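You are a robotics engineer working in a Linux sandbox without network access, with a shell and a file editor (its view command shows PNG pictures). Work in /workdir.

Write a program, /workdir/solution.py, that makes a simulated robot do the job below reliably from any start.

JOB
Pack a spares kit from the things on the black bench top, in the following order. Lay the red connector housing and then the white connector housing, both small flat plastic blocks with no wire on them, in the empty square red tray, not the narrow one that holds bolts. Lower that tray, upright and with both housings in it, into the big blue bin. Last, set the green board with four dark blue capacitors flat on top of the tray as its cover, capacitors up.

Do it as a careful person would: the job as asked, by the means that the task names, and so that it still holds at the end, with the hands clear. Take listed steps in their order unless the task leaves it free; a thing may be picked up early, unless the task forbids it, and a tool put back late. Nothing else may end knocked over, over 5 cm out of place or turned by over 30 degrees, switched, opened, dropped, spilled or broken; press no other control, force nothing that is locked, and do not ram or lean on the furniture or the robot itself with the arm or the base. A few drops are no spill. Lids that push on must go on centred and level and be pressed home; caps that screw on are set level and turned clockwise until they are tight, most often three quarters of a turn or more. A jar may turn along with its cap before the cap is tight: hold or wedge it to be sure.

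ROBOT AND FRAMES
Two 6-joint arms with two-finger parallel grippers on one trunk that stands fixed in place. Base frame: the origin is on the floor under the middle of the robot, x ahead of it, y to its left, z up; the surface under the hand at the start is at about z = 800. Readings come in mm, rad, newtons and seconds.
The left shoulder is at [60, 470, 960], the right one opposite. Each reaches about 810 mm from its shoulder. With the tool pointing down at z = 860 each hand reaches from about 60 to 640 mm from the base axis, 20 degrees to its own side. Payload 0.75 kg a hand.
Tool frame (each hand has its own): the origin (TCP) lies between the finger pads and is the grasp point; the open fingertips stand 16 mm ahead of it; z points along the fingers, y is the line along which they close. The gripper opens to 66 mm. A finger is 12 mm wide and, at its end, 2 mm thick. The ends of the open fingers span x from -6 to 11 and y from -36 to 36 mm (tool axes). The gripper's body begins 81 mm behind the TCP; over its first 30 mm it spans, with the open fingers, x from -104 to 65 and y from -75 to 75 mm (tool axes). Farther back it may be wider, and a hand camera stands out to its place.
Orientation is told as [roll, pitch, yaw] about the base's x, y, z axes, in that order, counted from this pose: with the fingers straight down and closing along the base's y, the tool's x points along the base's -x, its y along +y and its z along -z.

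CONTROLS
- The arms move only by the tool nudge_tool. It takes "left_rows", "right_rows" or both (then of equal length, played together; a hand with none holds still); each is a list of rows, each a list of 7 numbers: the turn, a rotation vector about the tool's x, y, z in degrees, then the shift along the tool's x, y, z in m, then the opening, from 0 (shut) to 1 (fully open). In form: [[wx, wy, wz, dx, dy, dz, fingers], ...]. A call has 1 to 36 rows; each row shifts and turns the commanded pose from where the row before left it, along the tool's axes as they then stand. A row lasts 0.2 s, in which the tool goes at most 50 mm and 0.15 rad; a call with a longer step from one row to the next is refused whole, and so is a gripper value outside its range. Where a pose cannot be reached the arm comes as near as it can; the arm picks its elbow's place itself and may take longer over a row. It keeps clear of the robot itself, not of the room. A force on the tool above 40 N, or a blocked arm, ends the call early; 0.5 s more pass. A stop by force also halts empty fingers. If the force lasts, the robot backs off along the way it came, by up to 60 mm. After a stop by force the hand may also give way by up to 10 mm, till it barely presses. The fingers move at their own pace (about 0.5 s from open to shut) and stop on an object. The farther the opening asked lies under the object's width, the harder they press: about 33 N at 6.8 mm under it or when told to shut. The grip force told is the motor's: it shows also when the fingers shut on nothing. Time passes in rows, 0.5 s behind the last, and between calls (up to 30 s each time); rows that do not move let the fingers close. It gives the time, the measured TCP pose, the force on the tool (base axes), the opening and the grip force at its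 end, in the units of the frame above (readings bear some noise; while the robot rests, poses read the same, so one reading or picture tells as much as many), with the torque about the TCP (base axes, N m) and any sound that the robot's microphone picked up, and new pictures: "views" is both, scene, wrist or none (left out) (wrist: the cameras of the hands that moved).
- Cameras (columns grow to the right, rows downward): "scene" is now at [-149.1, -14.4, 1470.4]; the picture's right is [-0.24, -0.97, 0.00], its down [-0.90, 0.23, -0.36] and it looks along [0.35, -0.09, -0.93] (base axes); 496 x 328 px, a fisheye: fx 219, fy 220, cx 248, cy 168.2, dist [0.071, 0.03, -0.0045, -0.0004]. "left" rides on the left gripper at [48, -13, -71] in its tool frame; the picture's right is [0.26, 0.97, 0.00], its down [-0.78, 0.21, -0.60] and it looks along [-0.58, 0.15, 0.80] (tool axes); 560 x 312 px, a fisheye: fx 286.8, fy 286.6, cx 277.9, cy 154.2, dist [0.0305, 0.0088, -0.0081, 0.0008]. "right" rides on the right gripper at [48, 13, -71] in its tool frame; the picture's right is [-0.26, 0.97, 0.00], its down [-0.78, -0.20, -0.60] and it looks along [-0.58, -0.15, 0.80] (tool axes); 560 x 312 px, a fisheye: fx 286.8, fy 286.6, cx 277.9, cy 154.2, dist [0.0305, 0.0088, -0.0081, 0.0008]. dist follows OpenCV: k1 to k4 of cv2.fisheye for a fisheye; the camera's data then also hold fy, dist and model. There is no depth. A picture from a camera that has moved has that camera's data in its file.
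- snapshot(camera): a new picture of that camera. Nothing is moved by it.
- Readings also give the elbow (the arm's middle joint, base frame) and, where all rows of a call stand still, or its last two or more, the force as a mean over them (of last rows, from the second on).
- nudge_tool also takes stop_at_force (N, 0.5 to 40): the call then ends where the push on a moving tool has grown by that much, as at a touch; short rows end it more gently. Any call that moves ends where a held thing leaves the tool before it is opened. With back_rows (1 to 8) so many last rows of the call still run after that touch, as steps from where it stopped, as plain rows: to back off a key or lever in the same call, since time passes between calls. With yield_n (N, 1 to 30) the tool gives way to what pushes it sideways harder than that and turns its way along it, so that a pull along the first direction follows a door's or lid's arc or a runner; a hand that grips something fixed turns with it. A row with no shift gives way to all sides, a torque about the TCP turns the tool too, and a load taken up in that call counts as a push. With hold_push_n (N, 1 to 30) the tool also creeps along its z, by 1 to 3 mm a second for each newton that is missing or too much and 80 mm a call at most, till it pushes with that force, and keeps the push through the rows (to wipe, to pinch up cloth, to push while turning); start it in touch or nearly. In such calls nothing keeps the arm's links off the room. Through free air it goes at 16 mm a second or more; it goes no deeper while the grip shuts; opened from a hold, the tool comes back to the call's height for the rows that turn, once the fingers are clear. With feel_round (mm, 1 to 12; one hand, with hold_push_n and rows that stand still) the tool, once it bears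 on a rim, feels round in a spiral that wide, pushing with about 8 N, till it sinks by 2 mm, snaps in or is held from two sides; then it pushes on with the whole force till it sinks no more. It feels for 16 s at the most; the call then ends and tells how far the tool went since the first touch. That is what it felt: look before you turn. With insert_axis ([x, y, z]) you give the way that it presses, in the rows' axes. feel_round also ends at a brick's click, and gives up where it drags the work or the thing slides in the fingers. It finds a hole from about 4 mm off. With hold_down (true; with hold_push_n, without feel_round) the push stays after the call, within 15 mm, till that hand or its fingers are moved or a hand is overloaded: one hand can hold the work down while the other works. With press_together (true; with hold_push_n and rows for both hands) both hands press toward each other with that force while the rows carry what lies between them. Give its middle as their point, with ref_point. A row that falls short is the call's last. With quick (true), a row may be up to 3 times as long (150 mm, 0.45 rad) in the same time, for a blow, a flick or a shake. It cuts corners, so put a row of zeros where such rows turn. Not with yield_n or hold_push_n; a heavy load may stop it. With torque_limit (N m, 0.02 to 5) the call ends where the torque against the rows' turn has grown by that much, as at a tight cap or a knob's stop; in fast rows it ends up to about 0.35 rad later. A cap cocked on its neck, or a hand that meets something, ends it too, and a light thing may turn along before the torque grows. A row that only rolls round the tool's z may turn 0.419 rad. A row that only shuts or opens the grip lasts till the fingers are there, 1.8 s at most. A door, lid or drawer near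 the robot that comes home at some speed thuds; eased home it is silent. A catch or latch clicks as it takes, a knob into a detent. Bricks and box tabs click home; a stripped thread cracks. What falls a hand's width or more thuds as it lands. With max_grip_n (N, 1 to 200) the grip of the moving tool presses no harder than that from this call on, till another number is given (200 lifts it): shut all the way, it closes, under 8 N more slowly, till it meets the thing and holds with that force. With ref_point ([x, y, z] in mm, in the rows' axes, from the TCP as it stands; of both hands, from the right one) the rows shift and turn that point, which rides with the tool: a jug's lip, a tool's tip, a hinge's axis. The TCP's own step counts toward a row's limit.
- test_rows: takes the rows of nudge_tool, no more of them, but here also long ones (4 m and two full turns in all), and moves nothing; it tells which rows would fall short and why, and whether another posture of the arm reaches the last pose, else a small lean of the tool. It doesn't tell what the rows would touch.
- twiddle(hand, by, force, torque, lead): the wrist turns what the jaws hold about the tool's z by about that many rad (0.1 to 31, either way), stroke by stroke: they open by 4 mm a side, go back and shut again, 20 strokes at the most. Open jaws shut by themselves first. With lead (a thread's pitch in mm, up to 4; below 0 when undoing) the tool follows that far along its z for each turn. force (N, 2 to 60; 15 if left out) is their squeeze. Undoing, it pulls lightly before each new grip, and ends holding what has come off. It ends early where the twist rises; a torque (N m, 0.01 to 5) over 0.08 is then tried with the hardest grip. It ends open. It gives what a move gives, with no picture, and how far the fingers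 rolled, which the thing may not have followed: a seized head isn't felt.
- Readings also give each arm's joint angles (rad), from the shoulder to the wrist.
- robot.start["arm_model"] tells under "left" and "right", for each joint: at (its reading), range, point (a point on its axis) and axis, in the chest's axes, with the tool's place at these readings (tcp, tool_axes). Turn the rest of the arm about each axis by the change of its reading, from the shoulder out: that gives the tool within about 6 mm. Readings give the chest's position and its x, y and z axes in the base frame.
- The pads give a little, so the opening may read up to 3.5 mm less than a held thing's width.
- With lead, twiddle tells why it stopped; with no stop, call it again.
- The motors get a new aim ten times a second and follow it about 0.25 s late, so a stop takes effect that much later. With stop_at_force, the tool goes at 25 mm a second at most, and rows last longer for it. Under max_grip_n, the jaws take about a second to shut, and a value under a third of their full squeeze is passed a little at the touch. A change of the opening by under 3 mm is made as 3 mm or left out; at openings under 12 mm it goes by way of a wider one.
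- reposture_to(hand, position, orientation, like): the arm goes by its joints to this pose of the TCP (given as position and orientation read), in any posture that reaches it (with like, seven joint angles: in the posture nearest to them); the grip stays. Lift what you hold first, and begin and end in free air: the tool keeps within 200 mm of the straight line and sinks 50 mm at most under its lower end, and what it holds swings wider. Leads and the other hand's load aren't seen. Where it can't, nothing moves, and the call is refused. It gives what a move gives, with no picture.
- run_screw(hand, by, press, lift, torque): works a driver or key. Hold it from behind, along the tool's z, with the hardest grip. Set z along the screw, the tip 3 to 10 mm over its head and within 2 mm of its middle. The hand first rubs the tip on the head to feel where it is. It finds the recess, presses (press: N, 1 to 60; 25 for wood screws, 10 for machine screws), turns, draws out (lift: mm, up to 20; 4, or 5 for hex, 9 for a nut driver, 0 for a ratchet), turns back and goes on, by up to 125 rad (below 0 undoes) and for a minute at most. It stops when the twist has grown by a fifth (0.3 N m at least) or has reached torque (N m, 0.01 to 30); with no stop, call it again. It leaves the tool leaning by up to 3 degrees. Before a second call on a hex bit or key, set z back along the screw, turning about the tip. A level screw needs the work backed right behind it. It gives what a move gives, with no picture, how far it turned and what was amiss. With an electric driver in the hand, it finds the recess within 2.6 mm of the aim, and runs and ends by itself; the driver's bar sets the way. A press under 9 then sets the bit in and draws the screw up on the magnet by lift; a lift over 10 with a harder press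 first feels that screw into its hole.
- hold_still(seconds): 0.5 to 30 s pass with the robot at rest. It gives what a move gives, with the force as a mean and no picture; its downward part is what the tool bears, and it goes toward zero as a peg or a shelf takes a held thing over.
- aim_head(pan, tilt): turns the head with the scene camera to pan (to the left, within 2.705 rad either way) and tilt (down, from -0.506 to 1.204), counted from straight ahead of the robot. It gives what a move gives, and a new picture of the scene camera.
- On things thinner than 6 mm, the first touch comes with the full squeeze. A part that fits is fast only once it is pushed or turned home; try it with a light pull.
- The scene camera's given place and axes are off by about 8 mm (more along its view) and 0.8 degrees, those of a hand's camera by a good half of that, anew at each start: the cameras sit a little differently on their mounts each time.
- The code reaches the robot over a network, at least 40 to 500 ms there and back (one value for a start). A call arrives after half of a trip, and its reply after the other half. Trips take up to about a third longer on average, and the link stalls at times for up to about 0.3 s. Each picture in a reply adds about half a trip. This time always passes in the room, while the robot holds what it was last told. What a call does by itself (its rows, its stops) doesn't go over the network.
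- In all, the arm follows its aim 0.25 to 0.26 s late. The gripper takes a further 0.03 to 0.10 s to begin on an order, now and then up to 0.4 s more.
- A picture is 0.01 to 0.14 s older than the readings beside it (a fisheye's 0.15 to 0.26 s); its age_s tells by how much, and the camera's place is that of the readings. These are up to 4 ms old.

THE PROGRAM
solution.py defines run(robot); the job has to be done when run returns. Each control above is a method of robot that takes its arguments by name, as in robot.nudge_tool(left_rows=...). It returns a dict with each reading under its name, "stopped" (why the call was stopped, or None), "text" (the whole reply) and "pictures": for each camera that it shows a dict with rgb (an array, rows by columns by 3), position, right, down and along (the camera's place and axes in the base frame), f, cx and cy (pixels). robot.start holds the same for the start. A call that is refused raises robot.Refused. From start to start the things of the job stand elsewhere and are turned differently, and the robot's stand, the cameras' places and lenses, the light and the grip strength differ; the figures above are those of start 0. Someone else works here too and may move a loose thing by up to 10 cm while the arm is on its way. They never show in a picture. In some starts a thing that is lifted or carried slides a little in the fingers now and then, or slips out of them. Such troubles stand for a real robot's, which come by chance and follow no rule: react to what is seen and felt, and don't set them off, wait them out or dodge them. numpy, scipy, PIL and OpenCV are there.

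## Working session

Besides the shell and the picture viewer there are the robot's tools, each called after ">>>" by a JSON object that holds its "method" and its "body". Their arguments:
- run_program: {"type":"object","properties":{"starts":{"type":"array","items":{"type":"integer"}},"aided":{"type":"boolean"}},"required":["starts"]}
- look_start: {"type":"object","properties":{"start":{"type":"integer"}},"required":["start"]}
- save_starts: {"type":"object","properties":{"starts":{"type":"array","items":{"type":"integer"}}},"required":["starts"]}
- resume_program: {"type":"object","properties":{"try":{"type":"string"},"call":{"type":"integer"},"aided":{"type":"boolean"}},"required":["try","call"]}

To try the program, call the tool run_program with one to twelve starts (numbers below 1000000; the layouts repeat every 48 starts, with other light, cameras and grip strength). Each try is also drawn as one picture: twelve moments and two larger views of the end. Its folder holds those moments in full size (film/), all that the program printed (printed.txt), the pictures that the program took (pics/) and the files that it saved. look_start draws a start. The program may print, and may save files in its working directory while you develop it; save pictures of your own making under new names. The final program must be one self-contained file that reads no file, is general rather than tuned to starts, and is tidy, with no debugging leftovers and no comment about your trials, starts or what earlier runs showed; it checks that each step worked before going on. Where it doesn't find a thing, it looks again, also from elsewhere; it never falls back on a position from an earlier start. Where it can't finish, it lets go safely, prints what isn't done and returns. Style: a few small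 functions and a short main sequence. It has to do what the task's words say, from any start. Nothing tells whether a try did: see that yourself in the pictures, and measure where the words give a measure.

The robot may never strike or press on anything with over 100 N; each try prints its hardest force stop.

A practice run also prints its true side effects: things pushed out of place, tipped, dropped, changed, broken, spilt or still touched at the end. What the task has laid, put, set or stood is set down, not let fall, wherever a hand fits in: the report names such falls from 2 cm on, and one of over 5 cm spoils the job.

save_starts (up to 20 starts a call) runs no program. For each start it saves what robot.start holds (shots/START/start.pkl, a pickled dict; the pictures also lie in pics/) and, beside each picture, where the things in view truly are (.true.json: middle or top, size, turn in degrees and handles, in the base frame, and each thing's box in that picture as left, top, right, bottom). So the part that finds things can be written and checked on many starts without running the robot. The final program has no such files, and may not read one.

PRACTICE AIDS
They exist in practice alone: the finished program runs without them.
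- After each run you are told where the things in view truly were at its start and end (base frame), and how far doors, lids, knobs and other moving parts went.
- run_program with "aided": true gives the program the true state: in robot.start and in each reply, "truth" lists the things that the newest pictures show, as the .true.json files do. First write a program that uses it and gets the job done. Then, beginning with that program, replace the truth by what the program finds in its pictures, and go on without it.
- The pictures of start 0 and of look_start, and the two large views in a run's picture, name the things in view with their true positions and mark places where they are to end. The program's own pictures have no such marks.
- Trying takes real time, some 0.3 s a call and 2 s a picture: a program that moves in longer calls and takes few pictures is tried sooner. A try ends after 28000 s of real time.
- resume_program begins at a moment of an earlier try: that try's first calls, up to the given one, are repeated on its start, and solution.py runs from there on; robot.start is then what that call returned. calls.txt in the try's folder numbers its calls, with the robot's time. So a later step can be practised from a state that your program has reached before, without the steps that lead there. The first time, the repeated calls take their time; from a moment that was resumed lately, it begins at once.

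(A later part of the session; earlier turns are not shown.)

```bash
cd /workdir; ls; wc -l src/*.py; cat src/a_geom.py src/b_shapes.py
```

```text
D.pkl
an1.py
an10.py
an2.py
an3.py
an4.py
an5.py
an6.py
an7.py
an8.py
an9.py
base.py
cam.py
dbg.py
ed.py
ex1.py
ex2.py
ex3.py
ex4.py
fingers.py
kin.py
lib.py
mk.sh
mkex.py
mont.py
mount.pkl
nt.sh
pics
runs
shots
show.py
solution.py
src
src_old
start0
sv.py
t_plan.py
t_scene.py
t_wrist.py
tab.py
v
vis0.py
  110 src/a_geom.py
  128 src/b_shapes.py
  172 src/c_vision.py
  184 src/d_arm.py
  163 src/e_bench.py
  197 src/f_job.py
  954 total
"""Pack a spares kit: two housings into the tray, the tray into the bin, the board on top.

Lengths are in mm, angles in rad, poses are 4 x 4 matrices in the base frame.
A thing's pose has its origin in the middle of its underside.
"""
import contextlib
import itertools
from collections import namedtuple

import cv2
import numpy as np
from numpy.linalg import inv, norm
from scipy.optimize import least_squares
from scipy.spatial.transform import Rotation

BENCH = 800.0                           # height of the bench top
BENCH_AREA = ((150, 650), (-560, 560))  # x and y spans in which loose things are sought
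SAFE = 950.0                            # height of the TCP at which an empty hand clears all things
SAG = 32.0                              # how far a rising hand may stay below its command
TIP = 16.0                              # fingertips ahead of the TCP
WRIST = 200.0                           # wrist centre behind the TCP
REACH = 580.0                           # shoulder to wrist centre; farther out, friction reads as force
WIDEST = 66.0                           # full opening of the gripper
FIRM, GENTLE = 200, 12                  # limits of the grip force, in N
DOWN = np.diag([-1.0, 1.0, -1.0, 1.0])  # fingers down, closing along y


class Failed(Exception):
    """A step did not work, and may be tried again."""


class Lost(Exception):
    """A thing is nowhere to be seen."""


# ---------------------------------------------------------------- geometry

def shift(x=0.0, y=0.0, z=0.0):
    pose = np.eye(4)
    pose[:3, 3] = x, y, z
    return pose


def turn(x=0.0, y=0.0, z=0.0):
    pose = np.eye(4)
    pose[:3, :3] = Rotation.from_rotvec([x, y, z]).as_matrix()
    return pose


def about(point, rotation):
    return shift(*point) @ rotation @ shift(*-point)


def rotvec(pose):
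    return Rotation.from_matrix(pose[:3, :3]).as_rotvec()


def apply(pose, points):
    return np.asarray(points, float) @ pose[:3, :3].T + pose[:3, 3]


def wrap(angle, period=2 * np.pi):
    return (angle + period / 2) % period - period / 2


def lean_of(axis):
    """Rotation vector that takes the vertical onto this axis."""
    side = np.cross([0, 0, 1], axis)
    return side / (norm(side) + 1e-12) * np.arctan2(norm(side), axis[2])


def yaw_of(pose):
    level = turn(*-lean_of(pose[:3, 2])) @ pose
    return np.arctan2(level[1, 0], level[0, 0])


def tilt_of(pose):
    return norm(lean_of(pose[:3, 2]))


def apart(a, b):
    """Level distance between two poses."""
    return norm(a[:2, 3] - b[:2, 3])


def ring(length, width, radius, z, centre=(0, 0)):
    """Points round a level rectangle with rounded corners."""
    points = []
    for quarter, corner in enumerate([(1, 1), (-1, 1), (-1, -1), (1, -1)]):
        middle = centre + np.multiply(corner, (length / 2 - radius, width / 2 - radius))
        for angle in (quarter + np.linspace(0, 1, 5 if radius else 1)) * np.pi / 2:
            points.append([*(middle + radius * np.array([np.cos(angle), np.sin(angle)])), z])
    return np.array(points)


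def prism(length, width, radius, low, high, centre=(0, 0)):
    return np.vstack([ring(length, width, radius, z, centre) for z in (low, high)])


def lattice(centre, half, step=10):
    """Points that fill a box."""
    axes = [np.linspace(c - h, c + h, int(2 * h / step) + 2) for c, h in zip(centre, half)]
    return np.stack(np.meshgrid(*axes), -1).reshape(-1, 3)


def both_fingers(points, gap):
    """One finger's points, given from its pad outward, for both sides of the gap."""
    return [(np.array(points, float) + (0, gap / 2, 0)) * (1, side, 1) for side in (1, -1)]


# ---------------------------------------------------------------- the things and the hand

# Each colour is a function of red, green and blue, with the levels for "surely not" and "surely".
COLOURS = {
    "red": (lambda r, g, b: r - g, 15, 45),
    "pink": (lambda r, g, b: np.minimum(np.minimum(r - g, 3 * (b - g) + 15), 110), 25, 60),
    "white": (lambda r, g, b: np.maximum(2 * np.min([r, g, b], 0) - np.max([r, g, b], 0), 0) ** 3 / 4e4, 20, 80),
    "blue": (lambda r, g, b: np.minimum(b - r, 80), 25, 60),
    "green": (lambda r, g, b: g - b / 2, 48, 75),
    "violet": (lambda r, g, b: b - g, 20, 50),
    "lid": (lambda r, g, b: g - b, -50, -20),
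    "dark": (lambda r, g, b: -np.clip(np.max([r, g, b], 0), 75, 135), -135, -75),
}

# pose: the tool in the thing's frame; hover: height above it for the last look;
# opening, release: of the fingers; gaps: between which they read when they hold the thing.
Grasp = namedtuple("Grasp", "pose hover opening release gaps force cost")


class Shape:
    """A thing's model.

    parts: (colour, corner points of a convex body, number of outline samples)
    faces: (colour, level outline, width of the unlike border round it), for the coarse search
    blocks: (centre, half size) of boxes that the hand has to keep clear of
    masts: convex bodies that hide the outline of the first part
    toppled: the shapes that it has when it lies another way up
    """

    def __init__(self, name, parts, faces=(), blocks=(), grasps=(), masts=(), toppled=(), period=np.pi, lowest=-1):
        self.name, self.parts, self.faces, self.blocks, self.grasps = name, parts, faces, blocks, grasps
        self.masts, self.toppled, self.period, self.lowest = masts, toppled, period, lowest
        self.size = np.ptp(np.vstack([part[1] for part in parts]), axis=0)


def headings(count):
    return [turn(z=2 * np.pi * index / count) for index in range(count)]


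def housing_shape(name, colour, shown):
    """A housing is pinched across its width or, failing that, its length, fingertips near the bench.

    shown: how far down from the top its sides have its colour.
    """
    grasps = [Grasp(heading @ shift(z=max(6 * pitch, -12 * pitch) - 0.5) @ turn(y=pitch) @ shift(z=TIP) @ DOWN,
                    28, width + 20, width + 8, (4, width + 8), FIRM, 2 * abs(pitch) + width / 20)
              for heading, width in zip(headings(4), (14, 28, 14, 28))
              for pitch in (0, -0.22, 0.22, -0.42, 0.42, -0.6, 0.6)]
    flat, on_side = ([(colour, prism(28, width, 0, (1 - shown) * height, height), 40)]
                     for width, height in ((14, 9), (9, 14)))
    return Shape(name, flat, [(colour, ring(30, 16, 0, 7), 9)], [((0, 0, 4.5), (14, 7, 4.5))], grasps,
                 toppled=[Shape(name, on_side)])


def tray_grasps():
    """The tray is pinched deep in the middle of a wall, the fingers leaning as the wall does.

    The grip is gentle: a hard one would jerk a sagging tray level and flick the housings out.
    """
    return [Grasp(heading @ shift(0, -wall, TRAY_HEIGHT) @ turn(x=0.37) @ shift(z=9 * abs(pitch) - 15.5)
                  @ turn(y=pitch) @ shift(z=TIP) @ side @ DOWN, 38, 26, 24, (0.5, 7), GENTLE, 3 * abs(pitch))
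            for heading, wall in zip(headings(4), (49.5, 52, 49.5, 52))
            for side in headings(2) for pitch in (0, -0.2, 0.2, -0.4, 0.4)]


def board_grasps():
    """The board is taken across its capacitors, a finger in the notch between each pair."""
    return [Grasp(shift(*CLUSTER, BOARD_HEIGHT - 25) @ heading @ turn(y=pitch) @ shift(z=TIP) @ DOWN,
                  42, WIDEST, WIDEST, (50, 64.5), FIRM, 5 * abs(pitch))
            for heading in headings(4) for pitch in (0, -0.18, 0.18)]


def walls(length, width, thickness, height):
    along = [((0, side * (width - thickness) / 2, height / 2), (length / 2, thickness / 2, height / 2))
             for side in (1, -1)]
    across = [((side * (length - thickness) / 2, 0, height / 2), (thickness / 2, width / 2, height / 2))
              for side in (1, -1)]
    return along + across


def hand_points(opening):
    """Points all over the fingers, their rail and the camera's mount, in the tool's frame."""
    finger = []
    for depth in range(-16, 82, 6):
        width, thickness = (np.interp(depth, (-16, 14, 46), sizes) for sizes in ((6, 15, 28), (2, 15, 26)))
        finger += itertools.product((-width, 0, width), (0, thickness / 2, thickness), [-depth])
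    body = [((0, 0, -96), (25, 75, 15)), ((-20, 0, -96), (85, 30, 15)), ((52, 0, -78), (13, 25, 12))]
    return np.vstack(both_fingers(finger, opening) + [lattice(*box, step=14) for box in body])


TRAY_FLOOR, TRAY_HEIGHT, BIN_FLOOR, BIN_HEIGHT, BOARD_HEIGHT = 3.0, 22.0, 4.0, 80.0, 51.0
CAPACITORS = np.array([(-37.6, -4.0), (-38.6, 30.0), (-4.6, -6.0), (-4.6, 29.0)])
CLUSTER = CAPACITORS.mean(axis=0)

RED = housing_shape("red housing", "pink", 1)
WHITE = housing_shape("white housing", "white", 0)
TRAY = Shape("tray",
             [("red", np.vstack([prism(118.7, 113.7, 19, 20.5, TRAY_HEIGHT), ring(81, 76, 5, 0)]), 80)],
             [("red", ring(118, 113, 19, TRAY_HEIGHT), 14)], walls(118, 113, 16, TRAY_HEIGHT), tray_grasps())
BIN = Shape("bin",
            [("blue", np.vstack([prism(214, 274, 19, 78.5, BIN_HEIGHT), ring(180, 240, 8, 0)]), 100)],
            [("blue", ring(214, 274, 19, BIN_HEIGHT), 20)], walls(214, 274, 14, BIN_HEIGHT))
BOARD = Shape("board",
              [("green", prism(126, 106, 0, 1, 2.6), 80)]
              + [("lid", ring(22.8, 22.8, 11.4, 50.8, centre), 16) for centre in CAPACITORS],
              [("green", ring(126, 106, 0, 2), 12), ("violet", ring(66, 66, 16, 48, CLUSTER), 12)],
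              [((0, 0, 9), (63, 53, 9)), ((*CLUSTER, 25.5), (33, 33, 25.5))], board_grasps(),
              [prism(35, 35, 17.5, 2, 52, centre) for centre in CAPACITORS], period=2 * np.pi)
HOUSINGS = (RED, WHITE)

FINGER_END = [(6, 2, 16), (6, 0, 16), (-3.8, 0, 16), (12.1, 14.9, -14), (-21.5, 4.9, -34)]
FINGER_FRONT = FINGER_END + [(15, 21, -28), (15, 3, -28), (-21.5, 25, -34)]
FINGER_BACK = [(x, y, z) for x in (17, -30) for y, z in ((3, -28), (36, -28), (3, -60), (45, -60))]
FINGERS = Shape("fingers", [("dark", end, 60) for end in both_fingers(FINGER_END, WIDEST)], lowest=-13)

# support: what the thing goes in or on; seats: its good poses there; play: how far from the support's
# middle it may end; landmark: what is looked at before it is set down.
Step = namedtuple("Step", "support seats play landmark")
IN_TRAY = Step(TRAY, [side @ shift(17, 0, TRAY_FLOOR) @ heading for side in headings(8) for heading in headings(12)],
               (40, 38), TRAY)
STEPS = {
    RED: IN_TRAY,
    WHITE: IN_TRAY,
    TRAY: Step(BIN, [shift(0, y, BIN_FLOOR) @ heading for y in (-38, 38) for heading in headings(4)], (22, 54), BIN),
    BOARD: Step(TRAY, [shift(z=TRAY_HEIGHT) @ heading for heading in headings(2)], (8, 8), BIN),
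}
```

```bash
cd /workdir; cat src/c_vision.py src/d_arm.py
```

```text
# ---------------------------------------------------------------- seeing

# fitting: the share of the visible outline that lies on edges; visible: the share of the outline in sight.
Fit = namedtuple("Fit", "pose fitting visible")


def camera_pose(picture):
    pose = shift(*picture["position"])
    axes = np.column_stack([picture["right"], picture["down"], picture["along"]])
    pose[:3, :3] = Rotation.from_matrix(axes).as_matrix()
    return pose


def balanced(rgb):
    """The picture's channels, smoothed, with the colour cast of its grey parts taken out."""
    rgb = cv2.GaussianBlur(rgb.astype(np.float32), (0, 0), 0.7)
    grey = rgb[(np.ptp(rgb, axis=2) < 0.25 * rgb.max(axis=2)) & (rgb.max(axis=2) < 240)]
    cast = np.median(grey / grey.mean(axis=1, keepdims=True), axis=0) if len(grey) else 1
    return cv2.split(rgb / np.float32(cast))


class View:
    """A picture with its camera's pose, and the bodies that block its sight."""

    def __init__(self, picture, camera, screens=()):
        self.picture, self.camera = picture, camera
        self.rgb = balanced(picture["rgb"])
        self.clear = self.uncovered(screens)

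    def project(self, points):
        lens = self.picture
        x, y, z = np.moveaxis(apply(inv(self.camera), points), -1, 0)
        off_axis = np.hypot(x, y) + 1e-9
        angle = np.minimum(np.arctan2(off_axis, z), 1.6)
        scale = angle * np.polyval([*lens["dist"][::-1], 1], angle ** 2) / off_axis
        return np.stack([lens["cx"] + lens["f"] * scale * x, lens["cy"] + lens["fy"] * scale * y], -1)

    def uncovered(self, bodies):
        """Mask of the pixels away from these convex bodies and from the picture's edge."""
        mask = np.ones(self.rgb[0].shape, np.float32)
        share = np.linspace(0, 0.5, 3)[:, None, None, None]
        for body in bodies:
            pixels = self.project((body[:, None] * share + body * (1 - share)).reshape(-1, 3))
            cv2.fillConvexPoly(mask, cv2.convexHull(pixels.round().astype(np.int32)), 0)
        return cv2.erode(mask, np.ones((5, 5), np.uint8), borderValue=0)

    def colour(self, name):
        return COLOURS[name][0](*self.rgb)

    def likeness(self, name):
        """From -1 (not this colour) to 1 (this colour); 0 where the sight is blocked."""
        low, high = COLOURS[name][1:]
        return np.clip(2 * (self.colour(name) - low) / (high - low) - 1, -1, 1) * self.clear


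def sample(image, pixels):
    """The image's values at these places, 0 outside it."""
    grid = pixels.reshape(len(pixels), -1, 2).astype(np.float32)
    return cv2.remap(image, grid, None, cv2.INTER_LINEAR).reshape(pixels.shape[:-1])


def stencil(outline, border, yaw, cell):
    """Weights that reward a face's colour inside its outline and punish it in the border."""
    half = int((norm(outline[:, :2], axis=1).max() + border) / cell) + 2
    inside = np.zeros((2 * half + 1,) * 2, np.uint8)
    corners = apply(turn(z=yaw), outline)[:, :2] / cell + half
    cv2.fillConvexPoly(inside, (corners * 16).round().astype(np.int32), 1, shift=4)
    around = (cv2.distanceTransform(1 - inside, cv2.DIST_L2, 3) * cell <= border) & (inside == 0)
    return (inside / inside.sum() - around / around.sum()).astype(np.float32) / 2


def search(view, shape, area, level, count=1):
    """The best places for a shape that stands at this level, as (score, pose), by colour alone."""
    cell = np.clip(np.ptp(shape.faces[0][1][:, 0]) / 40, 1.5, 5)
    margin = int(norm(shape.faces[0][1][:, :2], axis=1).max() / cell) + 8
    xs, ys = (np.arange(low - margin * cell, high + margin * cell, cell) for low, high in area)
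    yaws = np.arange(0, shape.period, np.radians(7.5))
    scores = np.ones((len(yaws), len(ys), len(xs)), np.float32)
    for colour, outline, border in shape.faces:
        ground = np.stack(np.broadcast_arrays(xs, ys[:, None], level + outline[0, 2]), -1)
        plan = sample(view.likeness(colour), view.project(ground))
        for score, yaw in zip(scores, yaws):
            match = cv2.filter2D(plan, -1, stencil(outline, border, yaw, cell), borderType=cv2.BORDER_CONSTANT)
            score *= np.maximum(match, 0) ** (1 / len(shape.faces))
    scores, xs, ys = scores[:, margin:-margin, margin:-margin], xs[margin:-margin], ys[margin:-margin]
    found = []
    for _ in range(count):
        k, j, i = np.unravel_index(scores.argmax(), scores.shape)
        found.append((float(scores[k, j, i]), shift(xs[i], ys[j], level) @ turn(z=yaws[k])))
        scores[:, np.hypot(xs - xs[i], ys[:, None] - ys[j]) < 30] = -1
    return found


def silhouette(body, eye, count):
    """Evenly spread points on a convex body's outline as seen from the eye, with their tangents."""
    sight = body - eye
    ahead = sight.mean(axis=0) / norm(sight.mean(axis=0))
    right = np.cross(np.eye(3)[np.abs(ahead).argmin()], ahead)
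    flat = np.column_stack([sight @ right, sight @ np.cross(ahead, right)]) / (sight @ ahead)[:, None]
    start = cv2.convexHull(1000 * flat.astype(np.float32), returnPoints=False).ravel()
    end = np.roll(start, -1)
    marks = np.r_[0, np.cumsum(norm(flat[end] - flat[start], axis=1))]
    where = np.interp((np.arange(count) + 0.5) / count * marks[-1], marks, np.arange(len(marks)))
    side = where.astype(int)
    tangents = body[end[side]] - body[start[side]]
    return body[start[side]] + tangents * (where - side)[:, None], tangents


def match_edges(view, shape, pose, span):
    """For each outline sample in sight: its point, the edge pixel within span, its normal, its strength."""
    steps = np.arange(-span - 1, span + 1.01, 0.25)
    matches = []
    for index, (colour, body, count) in enumerate(shape.parts):
        points, tangents = silhouette(body, (inv(pose) @ view.camera)[:3, 3], count)
        pixels = view.project(apply(pose, points))
        normals = (view.project(apply(pose, points + 0.01 * tangents)) - pixels)[:, ::-1] * (1, -1)
        normals /= norm(normals, axis=1, keepdims=True) + 1e-12
        clear = view.clear * view.uncovered([apply(pose, mast) for mast in shape.masts if index == 0])
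        lines = pixels[:, None] + normals[:, None] * steps[:, None]
        profiles = sample(view.colour(colour), lines)
        falls = (profiles[:, :-8] - profiles[:, 8:]) * (sample(clear, lines[:, 4:-4]) > 0.99)
        best = (falls * (1 - 0.4 * (steps[4:-4] / (span + 2)) ** 2)).argmax(axis=1)
        edges = pixels + normals * steps[best + 4, None]
        seen = (sample(clear, pixels) > 0.99) & (points[:, 2] > shape.lowest)
        matches.append([column[seen] for column in (points, edges, normals, falls.max(axis=1))])
    return [np.concatenate(column) for column in zip(*matches)]


def fit(view, shape, guess, pivot, spread, spans=(14, 8, 4, 2, 2)):
    """Lay the shape's outline on the picture's edges.

    spread: how far the guess may be off, in tilts about the pivot, in yaw and in shifts.
    """
    def posed(change):
        tilt_x, tilt_y, yaw, *step = change * spread
        return about(pivot, turn(tilt_x, tilt_y)) @ shift(*step) @ about(guess[:3, 3], turn(z=yaw)) @ guess

    def misfit(change):
        return ((view.project(apply(posed(change), points)) - edges) * normals).sum(axis=1)

    def cost(change):
        return np.r_[weights * misfit(change), change]

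    change = np.zeros(6)
    for span in spans:
        points, edges, normals, strength = match_edges(view, shape, posed(change), span)
        if len(points) < 8:
            return Fit(guess, 0, 0)
        for _ in range(3):
            weights = (strength > 10) / np.hypot(max(0.7, span / 4), misfit(change))
            change = least_squares(cost, change, method="lm", max_nfev=20).x
    fitting = (strength > 10) & (np.abs(misfit(change)) < 1.2)
    return Fit(posed(change), fitting.mean(), len(points) / sum(part[2] for part in shape.parts))


def refit(view, shape, guess, pivot, doubt):
    """Fit a shape that should be near the guess. doubt: of the camera's tilt and of its height."""
    size = np.ptp(view.project(apply(guess, shape.faces[0][1])), axis=0).max()
    spans = np.clip(np.round(size * np.array([0.14, 0.08, 0.04, 0.02, 0])), 2, (24, 14, 8, 4, 2))
    spread = np.array([doubt[0], doubt[0], 0.3, 25, 25, doubt[1]])
    return max((fit(view, form, guess, pivot, spread, spans) for form in (shape, *shape.toppled)),
               key=lambda tried: tried.fitting)


def locate(view, shape, area, level, pivot, doubt):
    """Search for a standing shape and fit it, in each quarter turn that its outline nearly allows."""
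    quarters = headings(4)[:1 if shape in HOUSINGS else round(shape.period / (np.pi / 2))]
    fits = [refit(view, shape, place @ quarter, pivot, doubt)
            for score, place in search(view, shape, area, level, 2) if score > 0.12 for quarter in quarters]
    return max(fits, key=lambda tried: tried.fitting * min(tried.visible, 0.4), default=Fit(None, 0, 0))


# ---------------------------------------------------------------- the arms

class Arm:
    """One arm. It takes and gives true poses: the readings, corrected by what its camera has seen."""

    def __init__(self, robot, side):
        self.robot, self.side = robot, side
        start = robot.start
        self.shoulder = np.add(start["arm_model"][side]["point"][1], start["chest position"])
        self.home = shift(250, 0.85 * self.shoulder[1], 1050) @ DOWN
        self.twist, self.rise = np.eye(4), 0.0
        self.read(start)
        self.command, self.opening, self.astray = self.reading, WIDEST, False
        self.mount = inv(self.reading) @ camera_pose(start["pictures"][side])

    def read(self, reply):
        self.reading = shift(*reply[self.side + "_position"])
        orientation = Rotation.from_euler("xyz", reply[self.side + "_orientation"])
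        self.reading[:3, :3] = orientation.as_matrix() @ DOWN[:3, :3]
        self.gap, self.joints = reply[self.side + "_finger_gap"], list(reply[self.side + "_joint angles"])

    def as_true(self, pose):
        return shift(z=self.rise) @ about(pose[:3, 3], self.twist) @ pose

    def as_read(self, pose):
        return shift(z=-self.rise) @ about(pose[:3, 3], inv(self.twist)) @ pose

    @property
    def pose(self):
        return self.as_true(self.reading)

    def bearing(self, point):
        return np.arctan2(*(point - self.shoulder)[1::-1])

    def span(self, pose):
        """The way from the shoulder to the wrist centre."""
        return apply(self.as_read(pose), (0, 0, -WRIST)) - self.shoulder

    def posture(self, pose):
        """The wrist's x and y, the TCP's z, the tool's lean in its own axes, its yaw from the arm's bearing."""
        wrist, upright = apply(pose, (0, 0, -WRIST)), pose @ DOWN
        yaw = yaw_of(upright)
        lean = lean_of((turn(z=-yaw) @ upright)[:3, 2])
        return np.r_[wrist[:2], pose[2, 3], lean[:2], wrap(yaw - self.bearing(wrist))]

    def pose_in(self, posture):
        x, y, z, lean_x, lean_y, yaw = posture
        tool = turn(z=yaw + self.bearing(np.array([x, y, 0]))) @ turn(lean_x, lean_y) @ DOWN
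        return shift(*(WRIST * tool[:2, 2] + (x, y)), z) @ tool

    def strain(self, pose):
        """How near the pose takes the arm to a limit or to a straight wrist; from 1 on it is too near."""
        span = self.span(pose)
        if not 200 < norm(span) < REACH - 8:
            return np.inf
        slope = np.arccos(norm(span) / 606) - np.arcsin(span[2] / norm(span))
        forearm = np.r_[np.cos(slope) * span[:2] / norm(span[:2]), -np.sin(slope)]
        bend = np.arccos(forearm @ pose[:3, 2])
        return max(norm(span) / (REACH - 8), abs(self.posture(pose)[5]) / 2.7, 0.4 / bend, bend / 2.05)

    def raised(self, pose, height):
        """The pose at this height or above, drawn toward the shoulder as far as the reach demands."""
        pose = shift(z=max(0, height - pose[2, 3])) @ pose
        x, y, z = self.span(pose)
        excess = max(0, 1 - np.sqrt(REACH ** 2 - z ** 2) / np.hypot(x, y))
        return shift(-excess * x, -excess * y) @ pose

    def route(self, start, end, pace):
        """Poses on a smooth way that stays in reach, and keeps a held thing as level as at both ends."""
        start, end = self.posture(start), self.posture(end)
        for count in itertools.count(1):
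            shares = (1 - np.cos(np.linspace(0, np.pi, count + 1))) / 2
            path = [self.raised(self.pose_in(start + (end - start) * share), 0) for share in shares]
            steps = [inv(before) @ after for before, after in zip(path, path[1:])]
            if all(norm(step[:3, 3]) < 48 * pace and norm(rotvec(step)) < 0.145 for step in steps):
                return path[1:]

    def play(self, commands, **options):
        """Take the commanded pose through these. Returns the last reply."""
        rows = []
        for before, after in zip([self.command] + commands, commands):
            step = inv(before) @ after
            rows.append([*np.degrees(rotvec(step)), *(step[:3, 3] / 1000), self.opening / WIDEST])
        for first in range(0, len(rows), 36):
            reply = self.robot.nudge_tool(**{self.side + "_rows": np.array(rows[first:first + 36]).tolist()},
                                          **options)
            self.read(reply)
            if reply["stopped"] or "out of reach" in reply["text"]:
                self.command, self.astray = self.reading, True
                raise Failed(f"the {self.side} arm stopped short: {reply['stopped'] or 'out of reach'}")
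        self.command = commands[-1]
        return reply

    def go(self, *poses, pace=1.0):
        legs = zip([self.as_true(self.command), *poses], poses)
        self.play([self.as_read(pose) for start, end in legs for pose in self.route(start, end, pace)])

    def lift(self, height):
        """Rise straight up. The joints' friction pulls a rising hand inward, so the command leads outward."""
        start = self.as_true(self.command)
        if start[2, 3] < height - 5:
            span = self.span(start)[:2]
            start = shift(*(4 * span / norm(span)), 15) @ start
            self.go(start, shift(z=max(0, height - start[2, 3])) @ start, pace=0.6)

    def travel(self, pose, height=SAFE):
        """Go up to the height, across, and down to the pose."""
        self.lift(height)
        self.go(self.raised(pose, height))
        if pose[2, 3] < height:
            self.go(pose, pace=0.6)

    def lower(self, pose):
        """Come down in short steps, until there or until the hand bears on something.

        The command keeps its lead over the hand. Returns how far above the pose the hand ended.
        """
        sideways = np.clip((self.command - self.reading)[:2, 3], -8, 8)
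        while (above := self.pose[2, 3] - pose[2, 3]) > 1.5:
            lead = (self.command - self.reading)[:3, 3]
            if lead[2] < -4:
                break
            if above > 5:
                sideways = np.clip(lead[:2], -8, 8)
            self.go(shift(*sideways, lead[2] + max(0, above - 10)) @ pose, pace=0.2)
        return above

    def reset(self, pose):
        """Go by the joints to a pose in free air; the commanded pose is then known exactly."""
        aim = self.as_read(pose)
        orientation = Rotation.from_matrix((aim @ DOWN)[:3, :3]).as_euler("xyz")
        self.read(self.robot.reposture_to(hand=self.side, position=aim[:3, 3].tolist(),
                                          orientation=orientation.tolist(), like=self.joints))
        self.command, self.astray = aim, False

    def regain(self):
        """After a move that stopped short, rise clear and take up a known command again."""
        if self.astray:
            self.lift(self.pose[2, 3] + 50)
            self.reset(self.raised(self.pose, self.pose[2, 3] + 15))

    def park(self):
        if apart(self.pose, self.home) > 40 or self.pose[2, 3] < SAFE:
            self.travel(self.home)

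    def grip(self, opening, force=FIRM):
        self.opening = opening
        self.play([self.command] * 2, max_grip_n=force)

    def view(self, screens=()):
        picture = self.play([self.command], views="wrist")["pictures"][self.side]
        fingers = both_fingers(FINGER_FRONT, self.gap) + both_fingers(FINGER_BACK, self.gap)
        return View(picture, self.pose @ self.mount, [*screens, *(apply(self.pose, body) for body in fingers)])

    def vantage(self, shape, point, aside=0.0):
        """A pose from which the hand's camera has the whole of a thing at this point before it."""
        distance = 160 + 0.33 * shape.size.max()
        poses = [shift(*point) @ turn(z=self.bearing(point)) @ turn(y=-pitch)
                 @ shift(20 - 0.42 * distance, aside, distance) @ DOWN for pitch in np.arange(0, 0.7, 0.1)]
        return next((pose for pose in poses if self.strain(pose) < 0.99), self.raised(poses[-1], SAFE))

    def level(self, seen, level):
        """Correct the readings so that a thing seen standing at this level does so. Returns its pose."""
        upright = turn(*-lean_of(seen[:3, 2]))
        levelled = about(self.pose[:3, 3], upright) @ seen
        step = level - levelled[2, 3]
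        if abs(self.rise + step) > 9:
            return seen
        self.twist, self.rise = upright @ self.twist, self.rise + step
        return shift(z=step) @ levelled

    def calibrate_mount(self):
        """Find where the camera truly sits, from the open fingers against the room's bright wall."""
        for pitch in (1.1, 1.25, 0.95):
            self.go(shift(380, 0.64 * self.shoulder[1], 1150) @ turn(y=-pitch) @ DOWN)
            view = View(self.view().picture, self.mount)
            fingers = fit(view, FINGERS, np.eye(4), self.mount[:3, 3],
                          np.array([0.006, 0.006, 0.006, 6, 6, 8]), (25, 18, 10, 5, 3, 2))
            if fingers.fitting > 0.8:
                self.mount = inv(fingers.pose) @ self.mount
                return
        print(f"The {self.side} camera does not make out its fingers; its place is taken as given.")
```

```bash
cd /workdir; cat src/e_bench.py; cat dbg.py nt.sh mk.sh
```

```text
# ---------------------------------------------------------------- where the things are

class Bench:
    """The things' places as last seen, and the looking that keeps them true."""

    def __init__(self, robot, arms):
        self.robot, self.arms = robot, arms
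        self.places = {}
        self.front = None  # the bench reaches at least to this x, since things were found standing there

    def use(self, arm):
        for other in self.arms:
            if other is not arm:
                other.park()

    def over(self, support, place):
        """Whether the place lies within the support's rim."""
        if support not in self.places:
            return False
        return (np.abs((inv(self.places[support]) @ place)[:2, 3]) < support.size[:2] / 2 - 10).all()

    def ground(self, shape, place):
        """The height at which the thing would stand at this place."""
        in_bin = shape is not BIN and self.over(BIN, place)
        on_tray = shape not in (BIN, TRAY) and self.over(TRAY, place)
        return BENCH + in_bin * BIN_FLOOR + on_tray * (TRAY_HEIGHT if shape is BOARD else TRAY_FLOOR)

    def settle(self, shape, place):
        """Note a thing's place; what it bears has gone with it."""
        if shape in (BIN, TRAY) and shape in self.places:
            motion = place @ inv(self.places[shape])
            for other, old in list(self.places.items()):
                if other not in (BIN, shape) and self.over(shape, old):
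                    self.places[other] = motion @ old
        self.places[shape] = place

    def seated(self, shape):
        """Whether the thing is where its step is to leave it."""
        step = STEPS[shape]
        if shape not in self.places or step.support not in self.places:
            return False
        local = inv(self.places[step.support]) @ self.places[shape]
        inside = (np.abs(local[:2, 3]) < step.play).all()
        flat = tilt_of(local) < 0.08 and abs(local[2, 3] - step.seats[0][2, 3]) < 7
        square = abs(wrap(yaw_of(local), np.pi)) < 0.15
        return inside and (shape in HOUSINGS or flat) and (shape is not BOARD or square)

    def room(self, points, leaving_out):
        """The least distance from the points to the things."""
        least = 100.0
        for shape, place in self.places.items():
            if shape not in leaving_out:
                centres, halves = np.transpose(shape.blocks, (1, 0, 2))
                beyond = np.abs(apply(inv(place), points)[:, None] - centres) - halves
                least = min(least, np.sqrt((np.maximum(beyond, 0) ** 2).sum(axis=2).min()))
        return least

    def screens(self, shape, held=None):
        """What may hide the thing or be taken for it: a held thing, and the board with its white parts."""
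        screens = {BOARD: self.places.get(BOARD), **dict([held] if held else [])}
        return [apply(place, body) for other, place in screens.items() if other is not shape and place is not None
                for body in [other.parts[0][1], *(lattice(*block, step=500) for block in other.blocks)]]

    def sight(self, arm, shape, guess, whole=False, held=None):
        """Look for the thing at or near the guess, from where the hand is. Notes and returns its place, or None.

        whole: the hand stands back to see all of it, so that a large thing also tells how the hand leans.
        """
        view, pivot = arm.view(self.screens(shape, held)), arm.pose[:3, 3]
        gauge, least = whole and shape not in HOUSINGS, 0.3 if whole else 0.15
        doubt = (0.04, 4) if gauge else (0.005, 1.5) if shape in HOUSINGS else (0.01, 2)
        level = self.ground(shape, guess)
        seen = refit(view, shape, shift(*guess[:2, 3], level) @ turn(z=yaw_of(guess)), pivot, doubt)
        if seen.fitting < 0.85 or seen.visible < least:
            found = locate(view, shape, [(middle - 130, middle + 130) for middle in guess[:2, 3]], level, pivot, doubt)
            seen = max(seen, found, key=lambda tried: tried.fitting * (tried.visible > least))
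        if seen.fitting < (0.75 if gauge else 0.6) or seen.visible < least:
            return None
        place = seen.pose
        if gauge and seen.visible > 0.45 and tilt_of(place) < 0.06:
            place = arm.level(place, self.ground(shape, place))
        self.settle(shape, place)
        return place

    def overview(self, pan=0.0, tilt=0.85):
        self.use(None)
        return self.robot.aim_head(pan=pan, tilt=tilt)["pictures"]["scene"]

    def glimpses(self, picture, shape):
        """Likely places of the thing in a picture of the head camera, the best first."""
        view = View(picture, camera_pose(picture), self.screens(shape))
        return [place for score, place in search(view, shape, BENCH_AREA, BENCH, 3) if score > 0.2]

    def guesses(self, shape):
        """Where to look: where the thing was, where the head sees something like it, then all over."""
        if shape in self.places:
            yield self.places[shape]
        for pan, tilt in ((0, 0.85), (-0.3, 1.05)):
            yield from self.glimpses(self.overview(pan, tilt), shape)
        for y, x in itertools.product(range(-400, 401, 160), (280, 480)):
            yield shift(x, y, BENCH)

    def inspect(self, arm, shape, guess, aside=0.0):
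        self.use(arm)
        arm.opening = WIDEST
        arm.travel(arm.vantage(shape, guess[:3, 3], aside))
        return self.sight(arm, shape, guess, whole=True)

    def find(self, shape, arm=None):
        """Find the thing in the middle of a hand camera's view, that of the nearer hand unless one is named."""
        for guess in self.guesses(shape):
            for _ in range(3):
                nearer = min(self.arms, key=lambda arm: norm(guess[:3, 3] - arm.shoulder))
                seen = self.inspect(arm or nearer, shape, guess)
                if seen is None:
                    break
                if apart(seen, guess) < 40:
                    return seen
                guess = seen
        self.places.pop(shape, None)
        raise Lost(f"the {shape.name} is not to be found")

    def calibrate(self, arm, shape):
        """Learn how the hand is truly turned: its tilt from a standing thing, its yaw from two looks at it."""
        for _ in range(3):
            place = self.places[shape] = arm.level(self.find(shape, arm), BENCH)
            looks = [(self.inspect(arm, shape, place, aside), arm.pose) for aside in (-50, 50)]
            if all(seen is not None for seen, _ in looks):
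                (seen_a, hand_a), (seen_b, hand_b) = looks
                moved = complex(*(hand_b - hand_a)[:2, 3])
                ratio = moved / (moved + complex(*(seen_a - seen_b)[:2, 3]))
                if abs(abs(ratio) - 1) < 0.1 and abs(np.angle(ratio)) < 0.15:
                    arm.twist = turn(z=np.angle(ratio)) @ arm.twist
                    self.places[shape] = about(hand_b[:3, 3], turn(z=np.angle(ratio))) @ seen_b
                    return
        print(f"The {arm.side} hand's yaw is taken as read.")

    def survey(self):
        """Calibrate both hands, and get to know where everything is."""
        for arm in self.arms:
            arm.calibrate_mount()
            arm.park()
            arm.reset(arm.home)
        picture = self.overview()
        for shape in (BOARD, BIN, TRAY, RED, WHITE):
            for place in self.glimpses(picture, shape)[:1]:
                self.places[shape] = place
        for arm, shape in zip(self.arms, (BOARD, BIN)):
            self.calibrate(arm, shape)
            self.find(TRAY, arm)
        for shape in HOUSINGS:
            self.find(shape)
        self.front = min(place[0, 3] - shape.size[1] / 3 for shape, place in self.places.items())

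    def review(self, shape):
        """Look again at all that this thing's step may have changed."""
        if shape not in HOUSINGS:
            self.find(BIN)
        if shape is not BOARD or apart(self.find(BOARD), self.places[TRAY]) > 110:
            for thing in (TRAY, RED) if shape is RED else (TRAY, RED, WHITE):
                self.find(thing)



# ---- development harness
import pickle, traceback, time
np.set_printoptions(suppress=True, precision=1, linewidth=170)
LOG = []
NOTES = []
SIGHTS = []
TRUE = {'tray': 'red connector tray', 'bin': 'blue rework bin', 'board': 'capacitor board', 'red housing': 'connector housing', 'white housing': 'connector housing'}
def note(*a):
    NOTES.append('%3d %s' % (len(LOG) - 1, ' '.join(str(x) for x in a)))
_print = print
def print(*a):
    note('PRINT', *a); _print(len(LOG) - 1, *a)
class Logged:
    def __init__(s, robot):
        s.robot = robot; s.start = robot.start; s.Refused = robot.Refused; LOG.append(('start', {}, robot.start))
    def __getattr__(s, name):
        def call(**k):
            r = getattr(s.robot, name)(**k); LOG.append((name, k, r)); return r
        return call
def truth(name, near=None):
    for n, k, r in LOG[::-1]:
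        T = [t for t in r.get('truth', []) if t['name'] == name and 'centre' in t]
        if T:
            return min(T, key=lambda t: 0 if near is None else norm(np.subtract(t['centre'][:2], near[:2])))
FITS = []
_refit = refit
def refit(*a):
    f = _refit(*a); FITS.append(f); return f
_sight = Bench.sight
def sight(s, arm, shape, guess, whole=False, held=None):
    reach, least = (130, 0.3) if whole else (0, 0.15)
    FITS.clear(); tw, rise = arm.twist, arm.rise
    scr = s.screens(shape, held); lvl = s.ground(shape, guess)
    p = _sight(s, arm, shape, guess, whole, held)
    SIGHTS.append(dict(i=len(LOG) - 1, side=arm.side, shape=shape.name, guess=guess, reach=reach, least=least, screens=scr, level=lvl, twist=tw, rise=rise, mount=arm.mount, place=p, held=held and held[0].name, fits=[tuple(f) for f in FITS]))
    t = truth(TRUE[shape.name], (guess if p is None else p)[:3, 3]); b = max(FITS, key=lambda f: f.fitting * (f.visible > least))
    o = 'sight %s %s r%d first %.2f/%.2f best %.2f/%.2f' % (arm.side[0], shape.name[:5], reach, FITS[0].fitting, FITS[0].visible, b.fitting, b.visible)
    if p is None: o += ' NONE'
    else:
        o += ' at %s yaw %.1f tilt %.1f moved %.1f' % (p[:3, 3], np.degrees(yaw_of(p)), np.degrees(tilt_of(p)), apart(p, guess))
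        if t: o += ' err %s %.1f' % (p[:2, 3] - t['centre'][:2], np.degrees(wrap(yaw_of(p) - np.radians(t['yaw']), np.pi / 2)))
    note(o, 'tw', np.degrees(rotvec(arm.twist)), '%.1f' % arm.rise)
    return p
Bench.sight = sight
_lower = Arm.lower
def lower(s, pose):
    n = len(LOG); e0 = (s.pose - pose)[:3, 3]; a = _lower(s, pose)
    note('lower', s.side[0], 'from', e0, 'to', (s.pose - pose)[:3, 3], 'lead', (s.command - s.reading)[:3, 3], 'calls', len(LOG) - n, 'stretch %.0f' % norm(s.span(pose)))
    return a
Arm.lower = lower
_grip = Arm.grip
def grip(s, o, *f):
    _grip(s, o, *f); note('grip', o, 'gap', s.gap, 'force', LOG[-1][2][s.side + '_gripper_force'])
Arm.grip = grip
_pick = pick
def pick(bench, arm, shape, grasp):
    note('PICK', arm.side, shape.name, 'grasp', [i for i, g in enumerate(shape.grasps) if g is grasp], 'lean %.0f' % np.degrees(tilt_of(grasp.pose @ DOWN)), 'open', grasp.opening, 't', LOG[-1][2]['t']); _pick(bench, arm, shape, grasp)
_carry = carry
def carry(bench, arm, shape, grasp, tool):
    n = len(LOG)
    try: _carry(bench, arm, shape, grasp, tool)
    finally: note('carry underside', [round(r[arm.side + '_position'][2] + arm.rise - grasp.pose[2, 3] - BENCH) for _, _, r in LOG[n:]], 'lead', (arm.command - arm.reading)[:3, 3], 'gap', arm.gap)
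_run = run
def run(robot):
    t0 = time.process_time()
    try:
        _run(Logged(robot))
    except Exception:
        note(traceback.format_exc()); _print(traceback.format_exc()[-600:])
    finally:
        note('END t', LOG[-1][2]['t'], 'cpu %.0f' % (time.process_time() - t0))
        pickle.dump(LOG, open('log.pkl', 'wb')); pickle.dump(SIGHTS, open('sights.pkl', 'wb')); open('notes.txt', 'w').write('\n'.join(NOTES) + '\n')
awk -v a=$2 -v b=$3 '$1>=a && $1<=b' runs/$1/notes.txt | sed 's/ tw \[.*//; s/  */ /g' | cut -c1-170
cat src/[a-f]_*.py > lib.py
cat lib.py dbg.py > solution.py
```

```bash
cd /workdir; cat src/f_job.py
```

```text
# ---------------------------------------------------------------- planning

# effort: how awkward and tight the move is; goal: the pose in which the thing is set down.
Plan = namedtuple("Plan", "effort arm grasp goal")


def loaded_hand(shape, grasp):
    """Points of the hand, open for the release, and of the thing in it, in the tool's frame."""
    load = np.vstack([lattice(*block) for block in shape.blocks])
    return np.vstack([hand_points(grasp.release), apply(inv(grasp.pose), load)])


def effort(bench, arm, tool, points, leaving_out):
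    strain = arm.strain(tool)
    room = bench.room(apply(tool, points), leaving_out) if strain < 1 else 0
    return 3 * strain ** 16 + 6 / room if room > 2 else np.inf


def best_goal(bench, arm, shape, grasp, goals):
    """The easiest of the goals for a thing held in this grasp, as (effort, goal)."""
    points, beneath = loaded_hand(shape, grasp), (TRAY, *HOUSINGS) if shape is BOARD else ()
    return min(((effort(bench, arm, goal @ grasp.pose, points, (shape, *beneath)), goal) for goal in goals),
               key=lambda option: option[0])


def plan_move(bench, shape, place, goals):
    """The easiest way for either hand to take the thing from the place to one of the goals."""
    best = Plan(np.inf, None, None, None)
    for arm, grasp in itertools.product(bench.arms, shape.grasps):
        taking = grasp.cost + effort(bench, arm, place @ grasp.pose, hand_points(grasp.opening), [shape])
        if taking < best.effort:
            setting, goal = best_goal(bench, arm, shape, grasp, goals)
            best = min(best, Plan(taking + setting, arm, grasp, goal), key=lambda plan: plan.effort)
    return best


def plan_relay(bench, shape, goals):
    """The easiest move to a free spot between the arms from which one of the goals can be reached."""
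    body = np.vstack([lattice(*block, step=20) for block in shape.blocks])
    spots = []
    for x, y, heading in itertools.product(range(20, 161, 20), range(-60, 141, 20), headings(8)):
        spot = shift(bench.front + x, y, BENCH) @ heading
        points = apply(spot, body)
        room = min(bench.room(points, [shape]), points[:, 0].min() - bench.front + 30)
        way = max(norm((spot @ shape.grasps[0].pose)[:3, 3] - arm.shoulder) for arm in bench.arms)
        if room > 12:
            spots.append((way + 1500 / room, 50 / room, spot))
    plans = []
    for _, cost, spot in sorted(spots, key=lambda option: option[0])[:30]:
        first = plan_move(bench, shape, bench.places[shape], [spot])
        if first.arm:
            plans.append(first._replace(effort=cost + first.effort + plan_move(bench, shape, spot, goals).effort))
    return min(plans, key=lambda plan: plan.effort, default=Plan(np.inf, None, None, None))


def seats(bench, shape):
    step = STEPS[shape]
    support = bench.places[step.support]
    return [shift(*support[:3, 3]) @ turn(z=yaw_of(support)) @ seat for seat in step.seats]


# ---------------------------------------------------------------- handling

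def holding(arm, grasp):
    return arm.opening == 0 and grasp.gaps[0] < arm.gap < grasp.gaps[1]


def pick(bench, arm, shape, grasp):
    """Hover over the thing until it is seen where expected, then come down and grip it."""
    bench.use(arm)
    arm.opening = grasp.opening
    for _ in range(3):
        expected = bench.places[shape]
        arm.travel(shift(z=grasp.hover) @ expected @ grasp.pose)
        seen = bench.sight(arm, shape, expected)
        if seen is None or apart(seen, expected) > 20:
            raise Failed(f"the {shape.name} is not where it was")
        if apart(seen @ grasp.pose, expected @ grasp.pose) < 5:
            break
    if arm.lower(seen @ grasp.pose) > 6:
        raise Failed(f"the fingers met something above the {shape.name}")
    arm.grip(0, grasp.force)
    if not holding(arm, grasp):
        raise Failed(f"the fingers missed the {shape.name}")


def carry(bench, arm, shape, grasp, tool):
    """Take the held thing above this pose of the tool, no higher than what is on the way demands."""
    points = loaded_hand(shape, grasp)
    for top in (TRAY_HEIGHT, BOARD_HEIGHT, BIN_HEIGHT):
        height = BENCH + top + 12 + grasp.pose[2, 3]
        way = arm.route(arm.raised(arm.pose, height), arm.raised(tool, height), 0.4)
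        if all(bench.room(apply(pose, points), [shape]) > 10 for pose in way):
            break
    arm.travel(arm.raised(tool, height + SAG), height + SAG)
    if not holding(arm, grasp):
        raise Failed(f"the {shape.name} slipped out of the fingers")


def best_seat(bench, arm, shape, grasp):
    setting, goal = best_goal(bench, arm, shape, grasp, seats(bench, shape))
    if setting == np.inf:
        raise Failed(f"the {shape.name}'s place has gone out of reach")
    return goal


def approach(bench, arm, shape, grasp):
    """Carry the thing over the near rim of what it goes into, until that is seen where expected."""
    landmark, rise = STEPS[shape].landmark, 0
    for _ in range(4):
        tool, expected = best_seat(bench, arm, shape, grasp) @ grasp.pose, bench.places[landmark]
        back = 0.45 * landmark.size[0] * tool[:2, 0] / norm(tool[:2, 0])
        carry(bench, arm, shape, grasp, shift(*back, landmark.size[2] + rise) @ tool)
        seen = bench.sight(arm, landmark, expected, held=(shape, arm.pose @ inv(grasp.pose)))
        if seen is not None and apart(seen, expected) < 15:
            if landmark is BIN:  # the load hides most of the bin: the earlier, whole view is the truer one
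                bench.settle(BIN, expected)
            return
        rise = 70 if seen is None else 0
    raise Failed(f"the {landmark.name} is not where it was")


def set_down(bench, arm, shape, grasp, goal, slack):
    """Lower the held thing onto the goal, and let go if it comes to bear within the slack above it."""
    tool = goal @ grasp.pose
    carry(bench, arm, shape, grasp, tool)
    arm.go(shift(z=28) @ tool, pace=0.5)
    if arm.lower(shift(z=-1) @ tool) > slack:
        raise Failed(f"the {shape.name} does not come down")
    arm.grip(grasp.release)
    bench.settle(shape, goal)
    arm.lift(SAFE)


def put_back(bench, arm, shape, grasp):
    """After a mishap: set down what is still in the hand where it was taken, and open the fingers."""
    for _ in range(3):
        if holding(arm, grasp):
            with contextlib.suppress(Failed):
                arm.regain()
                set_down(bench, arm, shape, grasp, bench.places[shape], np.inf)
    arm.grip(max(arm.gap, grasp.release))


def advance(bench, shape):
    """Put the thing where its step wants it or, if no hand reaches both ends, part of the way."""
    plan = direct = plan_move(bench, shape, bench.find(shape), seats(bench, shape))
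    if direct.effort == np.inf:
        plan = plan_relay(bench, shape, seats(bench, shape))
    if plan.effort == np.inf:
        raise Failed(f"no hand can move the {shape.name}")
    _, arm, grasp, goal = plan
    try:
        pick(bench, arm, shape, grasp)
        if plan is direct:
            approach(bench, arm, shape, grasp)
            goal = best_seat(bench, arm, shape, grasp)
        set_down(bench, arm, shape, grasp, goal, 14)
    except (Failed, bench.robot.Refused):
        put_back(bench, arm, shape, grasp)
        raise


# ---------------------------------------------------------------- the job

def pending(bench):
    return [shape for shape in STEPS if not bench.seated(shape)]


def pack(bench):
    """Do the first step that is still open, look at what it did, and so on until none is left."""
    last = None
    for _ in range(18):
        try:
            for arm in bench.arms:
                arm.regain()
            bench.review(last) if last else bench.survey()
            if not pending(bench):
                return
            last = pending(bench)[0]
            advance(bench, last)
        except (Failed, bench.robot.Refused) as trouble:
            print(f"Trying again: {trouble}.")


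def run(robot):
    bench = Bench(robot, [Arm(robot, "left"), Arm(robot, "right")])
    try:
        pack(bench)
    except Lost as trouble:
        print(f"Giving up: {trouble}.")
    for arm in bench.arms:
        with contextlib.suppress(Failed, robot.Refused):
            arm.regain()
            arm.park()
    for shape in pending(bench):
        print(f"Not done: the {shape.name} is not in its place.")
```

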